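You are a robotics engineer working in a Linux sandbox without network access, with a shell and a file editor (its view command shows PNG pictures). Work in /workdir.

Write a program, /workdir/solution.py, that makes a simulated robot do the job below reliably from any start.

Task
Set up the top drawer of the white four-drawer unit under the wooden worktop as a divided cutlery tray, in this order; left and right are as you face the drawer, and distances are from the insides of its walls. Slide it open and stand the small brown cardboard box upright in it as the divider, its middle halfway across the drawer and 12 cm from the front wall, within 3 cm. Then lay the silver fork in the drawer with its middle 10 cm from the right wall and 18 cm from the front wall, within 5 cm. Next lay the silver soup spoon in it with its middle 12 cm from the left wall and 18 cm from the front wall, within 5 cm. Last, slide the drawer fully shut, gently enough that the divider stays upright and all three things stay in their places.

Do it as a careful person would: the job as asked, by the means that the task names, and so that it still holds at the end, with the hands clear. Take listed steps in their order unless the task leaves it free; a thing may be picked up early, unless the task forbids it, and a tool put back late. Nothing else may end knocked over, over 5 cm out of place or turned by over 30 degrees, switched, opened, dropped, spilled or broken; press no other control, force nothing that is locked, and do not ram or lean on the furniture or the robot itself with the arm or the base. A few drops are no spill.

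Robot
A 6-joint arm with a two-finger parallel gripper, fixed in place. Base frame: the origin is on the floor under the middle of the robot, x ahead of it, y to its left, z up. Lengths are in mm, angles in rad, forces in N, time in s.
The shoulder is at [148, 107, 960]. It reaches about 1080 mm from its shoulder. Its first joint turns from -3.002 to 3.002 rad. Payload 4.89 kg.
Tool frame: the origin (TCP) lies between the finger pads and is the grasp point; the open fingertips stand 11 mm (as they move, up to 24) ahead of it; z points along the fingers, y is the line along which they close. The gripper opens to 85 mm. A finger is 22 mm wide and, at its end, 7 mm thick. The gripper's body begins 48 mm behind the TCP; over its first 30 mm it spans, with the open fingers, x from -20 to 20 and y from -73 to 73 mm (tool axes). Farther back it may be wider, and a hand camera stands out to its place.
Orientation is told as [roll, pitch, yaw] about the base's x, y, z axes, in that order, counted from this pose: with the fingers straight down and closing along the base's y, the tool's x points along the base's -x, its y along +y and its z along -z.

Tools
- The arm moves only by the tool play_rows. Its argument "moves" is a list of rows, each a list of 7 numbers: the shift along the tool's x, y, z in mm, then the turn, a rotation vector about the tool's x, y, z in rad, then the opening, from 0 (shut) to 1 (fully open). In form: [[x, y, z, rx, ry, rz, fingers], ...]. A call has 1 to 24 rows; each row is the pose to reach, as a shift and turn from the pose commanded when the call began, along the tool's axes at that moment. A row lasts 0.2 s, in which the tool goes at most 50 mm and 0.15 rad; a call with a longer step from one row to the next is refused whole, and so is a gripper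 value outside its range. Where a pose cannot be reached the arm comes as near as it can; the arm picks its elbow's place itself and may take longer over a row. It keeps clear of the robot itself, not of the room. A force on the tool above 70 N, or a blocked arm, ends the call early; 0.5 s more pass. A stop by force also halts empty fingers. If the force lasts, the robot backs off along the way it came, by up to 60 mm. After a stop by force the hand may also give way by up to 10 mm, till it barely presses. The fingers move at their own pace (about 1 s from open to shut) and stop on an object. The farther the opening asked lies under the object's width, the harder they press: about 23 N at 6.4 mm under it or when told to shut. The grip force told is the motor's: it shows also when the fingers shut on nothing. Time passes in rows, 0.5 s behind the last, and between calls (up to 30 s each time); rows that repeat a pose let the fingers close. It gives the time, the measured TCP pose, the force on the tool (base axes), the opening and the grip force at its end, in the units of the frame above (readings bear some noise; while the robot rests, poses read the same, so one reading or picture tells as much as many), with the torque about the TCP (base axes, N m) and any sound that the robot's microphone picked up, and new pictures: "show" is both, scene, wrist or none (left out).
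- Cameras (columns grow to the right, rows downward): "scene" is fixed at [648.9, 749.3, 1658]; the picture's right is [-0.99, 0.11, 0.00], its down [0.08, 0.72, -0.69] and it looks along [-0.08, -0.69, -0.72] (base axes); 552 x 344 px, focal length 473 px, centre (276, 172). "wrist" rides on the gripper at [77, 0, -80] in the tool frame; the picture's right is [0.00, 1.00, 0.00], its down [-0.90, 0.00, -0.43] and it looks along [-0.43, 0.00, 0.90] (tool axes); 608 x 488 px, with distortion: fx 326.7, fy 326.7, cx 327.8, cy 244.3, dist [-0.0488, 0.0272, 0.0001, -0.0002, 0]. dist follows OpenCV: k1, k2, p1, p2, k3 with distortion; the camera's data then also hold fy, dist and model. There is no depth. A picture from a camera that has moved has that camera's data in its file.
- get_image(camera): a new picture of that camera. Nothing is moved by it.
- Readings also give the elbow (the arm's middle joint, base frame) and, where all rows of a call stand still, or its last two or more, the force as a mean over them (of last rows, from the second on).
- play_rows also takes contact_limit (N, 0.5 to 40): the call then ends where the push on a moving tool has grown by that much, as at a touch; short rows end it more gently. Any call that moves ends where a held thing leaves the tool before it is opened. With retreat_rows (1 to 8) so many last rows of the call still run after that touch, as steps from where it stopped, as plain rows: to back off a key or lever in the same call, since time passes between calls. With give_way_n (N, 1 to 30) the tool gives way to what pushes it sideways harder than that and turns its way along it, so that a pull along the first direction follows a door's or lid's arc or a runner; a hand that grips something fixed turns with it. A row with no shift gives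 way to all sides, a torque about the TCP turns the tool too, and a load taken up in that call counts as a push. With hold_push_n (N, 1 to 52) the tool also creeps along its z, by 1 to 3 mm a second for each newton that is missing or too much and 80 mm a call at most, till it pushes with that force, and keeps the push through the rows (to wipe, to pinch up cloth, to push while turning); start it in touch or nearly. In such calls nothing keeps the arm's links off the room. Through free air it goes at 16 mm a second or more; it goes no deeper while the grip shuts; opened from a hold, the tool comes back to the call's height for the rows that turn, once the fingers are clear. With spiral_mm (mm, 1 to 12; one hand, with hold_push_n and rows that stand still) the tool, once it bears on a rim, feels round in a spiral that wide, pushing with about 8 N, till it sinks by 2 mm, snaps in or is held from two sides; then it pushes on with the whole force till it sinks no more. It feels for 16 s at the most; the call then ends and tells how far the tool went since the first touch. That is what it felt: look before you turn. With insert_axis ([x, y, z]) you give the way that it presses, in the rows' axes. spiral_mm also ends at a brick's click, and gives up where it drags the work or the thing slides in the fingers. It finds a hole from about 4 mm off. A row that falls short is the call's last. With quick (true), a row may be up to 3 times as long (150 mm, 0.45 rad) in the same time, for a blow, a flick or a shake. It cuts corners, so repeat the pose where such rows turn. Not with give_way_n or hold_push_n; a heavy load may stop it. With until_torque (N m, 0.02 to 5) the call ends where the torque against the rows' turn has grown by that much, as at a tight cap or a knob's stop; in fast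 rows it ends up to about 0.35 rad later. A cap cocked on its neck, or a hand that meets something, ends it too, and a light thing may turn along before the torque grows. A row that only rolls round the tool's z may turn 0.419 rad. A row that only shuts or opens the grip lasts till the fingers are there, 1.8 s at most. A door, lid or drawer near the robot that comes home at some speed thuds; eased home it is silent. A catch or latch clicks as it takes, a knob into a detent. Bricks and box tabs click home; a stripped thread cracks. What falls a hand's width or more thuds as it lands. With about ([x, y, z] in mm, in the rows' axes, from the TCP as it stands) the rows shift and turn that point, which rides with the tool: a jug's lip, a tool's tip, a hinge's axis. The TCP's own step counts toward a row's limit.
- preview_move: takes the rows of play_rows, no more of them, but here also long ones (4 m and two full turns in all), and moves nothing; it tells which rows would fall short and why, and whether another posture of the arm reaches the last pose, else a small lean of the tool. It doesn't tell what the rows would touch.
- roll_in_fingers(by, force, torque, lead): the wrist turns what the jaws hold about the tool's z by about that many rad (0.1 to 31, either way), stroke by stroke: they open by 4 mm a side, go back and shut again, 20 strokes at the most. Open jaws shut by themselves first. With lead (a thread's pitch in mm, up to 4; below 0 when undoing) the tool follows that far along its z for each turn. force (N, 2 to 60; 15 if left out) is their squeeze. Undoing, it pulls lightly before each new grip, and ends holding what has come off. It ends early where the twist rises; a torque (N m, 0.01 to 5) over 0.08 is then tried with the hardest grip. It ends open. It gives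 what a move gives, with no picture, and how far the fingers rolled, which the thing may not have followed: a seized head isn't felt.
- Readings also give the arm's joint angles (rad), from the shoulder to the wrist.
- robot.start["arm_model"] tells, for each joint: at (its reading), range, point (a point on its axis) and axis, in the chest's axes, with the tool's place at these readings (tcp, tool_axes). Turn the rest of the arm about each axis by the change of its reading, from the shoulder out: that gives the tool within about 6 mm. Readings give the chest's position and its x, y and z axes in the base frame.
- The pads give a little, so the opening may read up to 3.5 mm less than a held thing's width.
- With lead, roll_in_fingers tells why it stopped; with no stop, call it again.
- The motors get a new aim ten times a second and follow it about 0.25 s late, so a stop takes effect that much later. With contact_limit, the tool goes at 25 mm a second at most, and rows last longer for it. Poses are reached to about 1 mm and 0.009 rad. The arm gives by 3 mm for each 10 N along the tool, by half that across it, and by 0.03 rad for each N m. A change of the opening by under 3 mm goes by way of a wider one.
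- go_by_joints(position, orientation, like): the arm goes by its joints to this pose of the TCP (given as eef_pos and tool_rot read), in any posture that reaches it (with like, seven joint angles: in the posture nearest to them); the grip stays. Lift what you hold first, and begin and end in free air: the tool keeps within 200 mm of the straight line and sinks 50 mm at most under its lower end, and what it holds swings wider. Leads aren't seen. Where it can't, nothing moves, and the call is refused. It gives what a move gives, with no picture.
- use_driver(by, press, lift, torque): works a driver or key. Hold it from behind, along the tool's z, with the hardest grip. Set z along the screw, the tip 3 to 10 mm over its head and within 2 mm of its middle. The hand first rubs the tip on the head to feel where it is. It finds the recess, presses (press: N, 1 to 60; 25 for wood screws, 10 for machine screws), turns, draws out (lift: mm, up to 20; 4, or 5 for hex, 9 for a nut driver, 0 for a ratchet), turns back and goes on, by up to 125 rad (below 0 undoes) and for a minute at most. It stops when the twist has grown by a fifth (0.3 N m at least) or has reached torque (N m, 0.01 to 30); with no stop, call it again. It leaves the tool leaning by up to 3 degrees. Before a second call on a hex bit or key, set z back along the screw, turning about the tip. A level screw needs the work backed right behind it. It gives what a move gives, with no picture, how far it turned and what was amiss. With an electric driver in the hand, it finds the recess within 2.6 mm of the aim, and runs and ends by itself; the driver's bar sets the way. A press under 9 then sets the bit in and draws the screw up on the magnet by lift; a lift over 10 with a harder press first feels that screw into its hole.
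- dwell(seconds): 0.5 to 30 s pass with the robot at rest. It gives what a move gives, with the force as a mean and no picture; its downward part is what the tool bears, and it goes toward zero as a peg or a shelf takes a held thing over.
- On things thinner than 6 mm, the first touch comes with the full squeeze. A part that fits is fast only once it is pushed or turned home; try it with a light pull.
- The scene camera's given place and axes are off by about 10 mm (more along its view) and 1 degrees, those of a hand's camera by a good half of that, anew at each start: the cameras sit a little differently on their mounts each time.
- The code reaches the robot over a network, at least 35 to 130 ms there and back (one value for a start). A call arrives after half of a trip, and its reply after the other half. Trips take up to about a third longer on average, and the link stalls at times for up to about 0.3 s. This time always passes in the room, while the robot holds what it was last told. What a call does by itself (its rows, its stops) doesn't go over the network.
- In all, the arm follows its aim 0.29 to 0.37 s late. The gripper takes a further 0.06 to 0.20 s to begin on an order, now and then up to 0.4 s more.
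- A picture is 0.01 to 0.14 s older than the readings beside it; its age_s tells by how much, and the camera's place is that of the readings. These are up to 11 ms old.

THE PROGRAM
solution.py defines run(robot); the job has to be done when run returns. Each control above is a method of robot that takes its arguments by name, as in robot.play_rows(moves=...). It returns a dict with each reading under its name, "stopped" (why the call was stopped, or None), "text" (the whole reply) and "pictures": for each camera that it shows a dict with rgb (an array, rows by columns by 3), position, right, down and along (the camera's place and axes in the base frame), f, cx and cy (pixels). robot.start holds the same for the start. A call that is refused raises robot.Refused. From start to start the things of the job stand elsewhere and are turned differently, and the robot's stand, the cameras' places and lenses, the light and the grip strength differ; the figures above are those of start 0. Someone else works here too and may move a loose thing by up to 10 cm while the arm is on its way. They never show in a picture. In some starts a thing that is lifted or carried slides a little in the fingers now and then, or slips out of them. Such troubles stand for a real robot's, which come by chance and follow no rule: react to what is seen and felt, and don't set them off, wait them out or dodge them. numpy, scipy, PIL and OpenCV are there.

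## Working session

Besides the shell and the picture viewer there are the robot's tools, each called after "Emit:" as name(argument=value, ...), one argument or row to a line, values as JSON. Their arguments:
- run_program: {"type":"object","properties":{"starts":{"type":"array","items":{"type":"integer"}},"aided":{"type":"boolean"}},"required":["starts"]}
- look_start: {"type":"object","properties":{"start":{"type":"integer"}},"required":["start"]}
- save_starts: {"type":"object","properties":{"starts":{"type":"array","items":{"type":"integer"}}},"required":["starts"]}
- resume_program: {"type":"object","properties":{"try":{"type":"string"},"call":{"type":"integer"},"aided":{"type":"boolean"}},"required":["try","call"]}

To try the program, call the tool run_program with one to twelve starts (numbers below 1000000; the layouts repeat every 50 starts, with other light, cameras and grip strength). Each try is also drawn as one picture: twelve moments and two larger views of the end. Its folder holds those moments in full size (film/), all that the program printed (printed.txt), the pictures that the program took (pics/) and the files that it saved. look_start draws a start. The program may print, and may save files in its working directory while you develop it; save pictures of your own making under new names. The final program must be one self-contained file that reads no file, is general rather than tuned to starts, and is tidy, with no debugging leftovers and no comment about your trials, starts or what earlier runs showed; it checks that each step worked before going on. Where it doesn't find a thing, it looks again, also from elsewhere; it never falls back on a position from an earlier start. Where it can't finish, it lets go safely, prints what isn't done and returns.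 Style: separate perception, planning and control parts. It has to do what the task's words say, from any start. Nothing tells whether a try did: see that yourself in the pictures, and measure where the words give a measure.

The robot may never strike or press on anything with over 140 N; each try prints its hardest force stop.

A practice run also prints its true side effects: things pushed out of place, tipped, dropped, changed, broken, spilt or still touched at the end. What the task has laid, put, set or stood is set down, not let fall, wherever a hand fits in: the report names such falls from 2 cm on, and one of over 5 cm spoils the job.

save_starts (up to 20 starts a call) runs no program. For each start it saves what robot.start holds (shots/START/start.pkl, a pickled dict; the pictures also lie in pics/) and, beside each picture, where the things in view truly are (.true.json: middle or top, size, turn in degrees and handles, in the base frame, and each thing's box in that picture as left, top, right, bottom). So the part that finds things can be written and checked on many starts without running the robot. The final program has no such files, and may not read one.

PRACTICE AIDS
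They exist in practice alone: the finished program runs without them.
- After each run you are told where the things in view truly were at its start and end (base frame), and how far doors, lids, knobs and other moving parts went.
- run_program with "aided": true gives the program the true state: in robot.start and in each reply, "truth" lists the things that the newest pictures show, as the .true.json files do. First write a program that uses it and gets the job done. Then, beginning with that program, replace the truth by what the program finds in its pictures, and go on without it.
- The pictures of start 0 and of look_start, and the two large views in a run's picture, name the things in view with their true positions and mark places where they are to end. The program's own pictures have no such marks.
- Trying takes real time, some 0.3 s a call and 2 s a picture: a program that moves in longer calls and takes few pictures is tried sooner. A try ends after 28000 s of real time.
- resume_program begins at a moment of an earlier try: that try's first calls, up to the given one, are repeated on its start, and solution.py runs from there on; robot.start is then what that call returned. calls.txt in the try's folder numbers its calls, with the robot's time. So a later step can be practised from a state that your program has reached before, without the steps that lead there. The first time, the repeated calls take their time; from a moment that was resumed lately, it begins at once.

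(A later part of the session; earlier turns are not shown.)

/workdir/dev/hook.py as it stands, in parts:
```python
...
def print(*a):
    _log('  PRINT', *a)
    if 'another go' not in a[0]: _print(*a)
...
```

View /workdir/view/a.png

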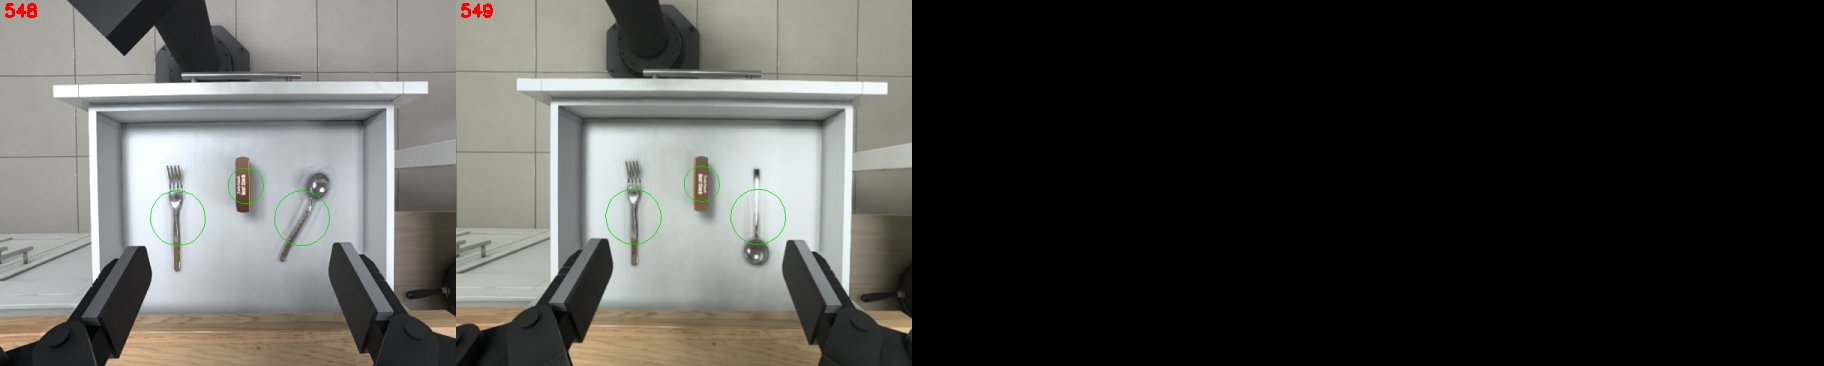

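```bash
cd /workdir && cmp solution.py solution_final_039.py.bak && echo identical && python3 -c "import ast;ast.parse(open('solution.py').read());print('parses')" && wc -l solution.py && grep -nE "truth|open\(|pickle|np\.load|imread|imwrite" solution.py | head
```

```text
identical
parses
1602 solution.py
```

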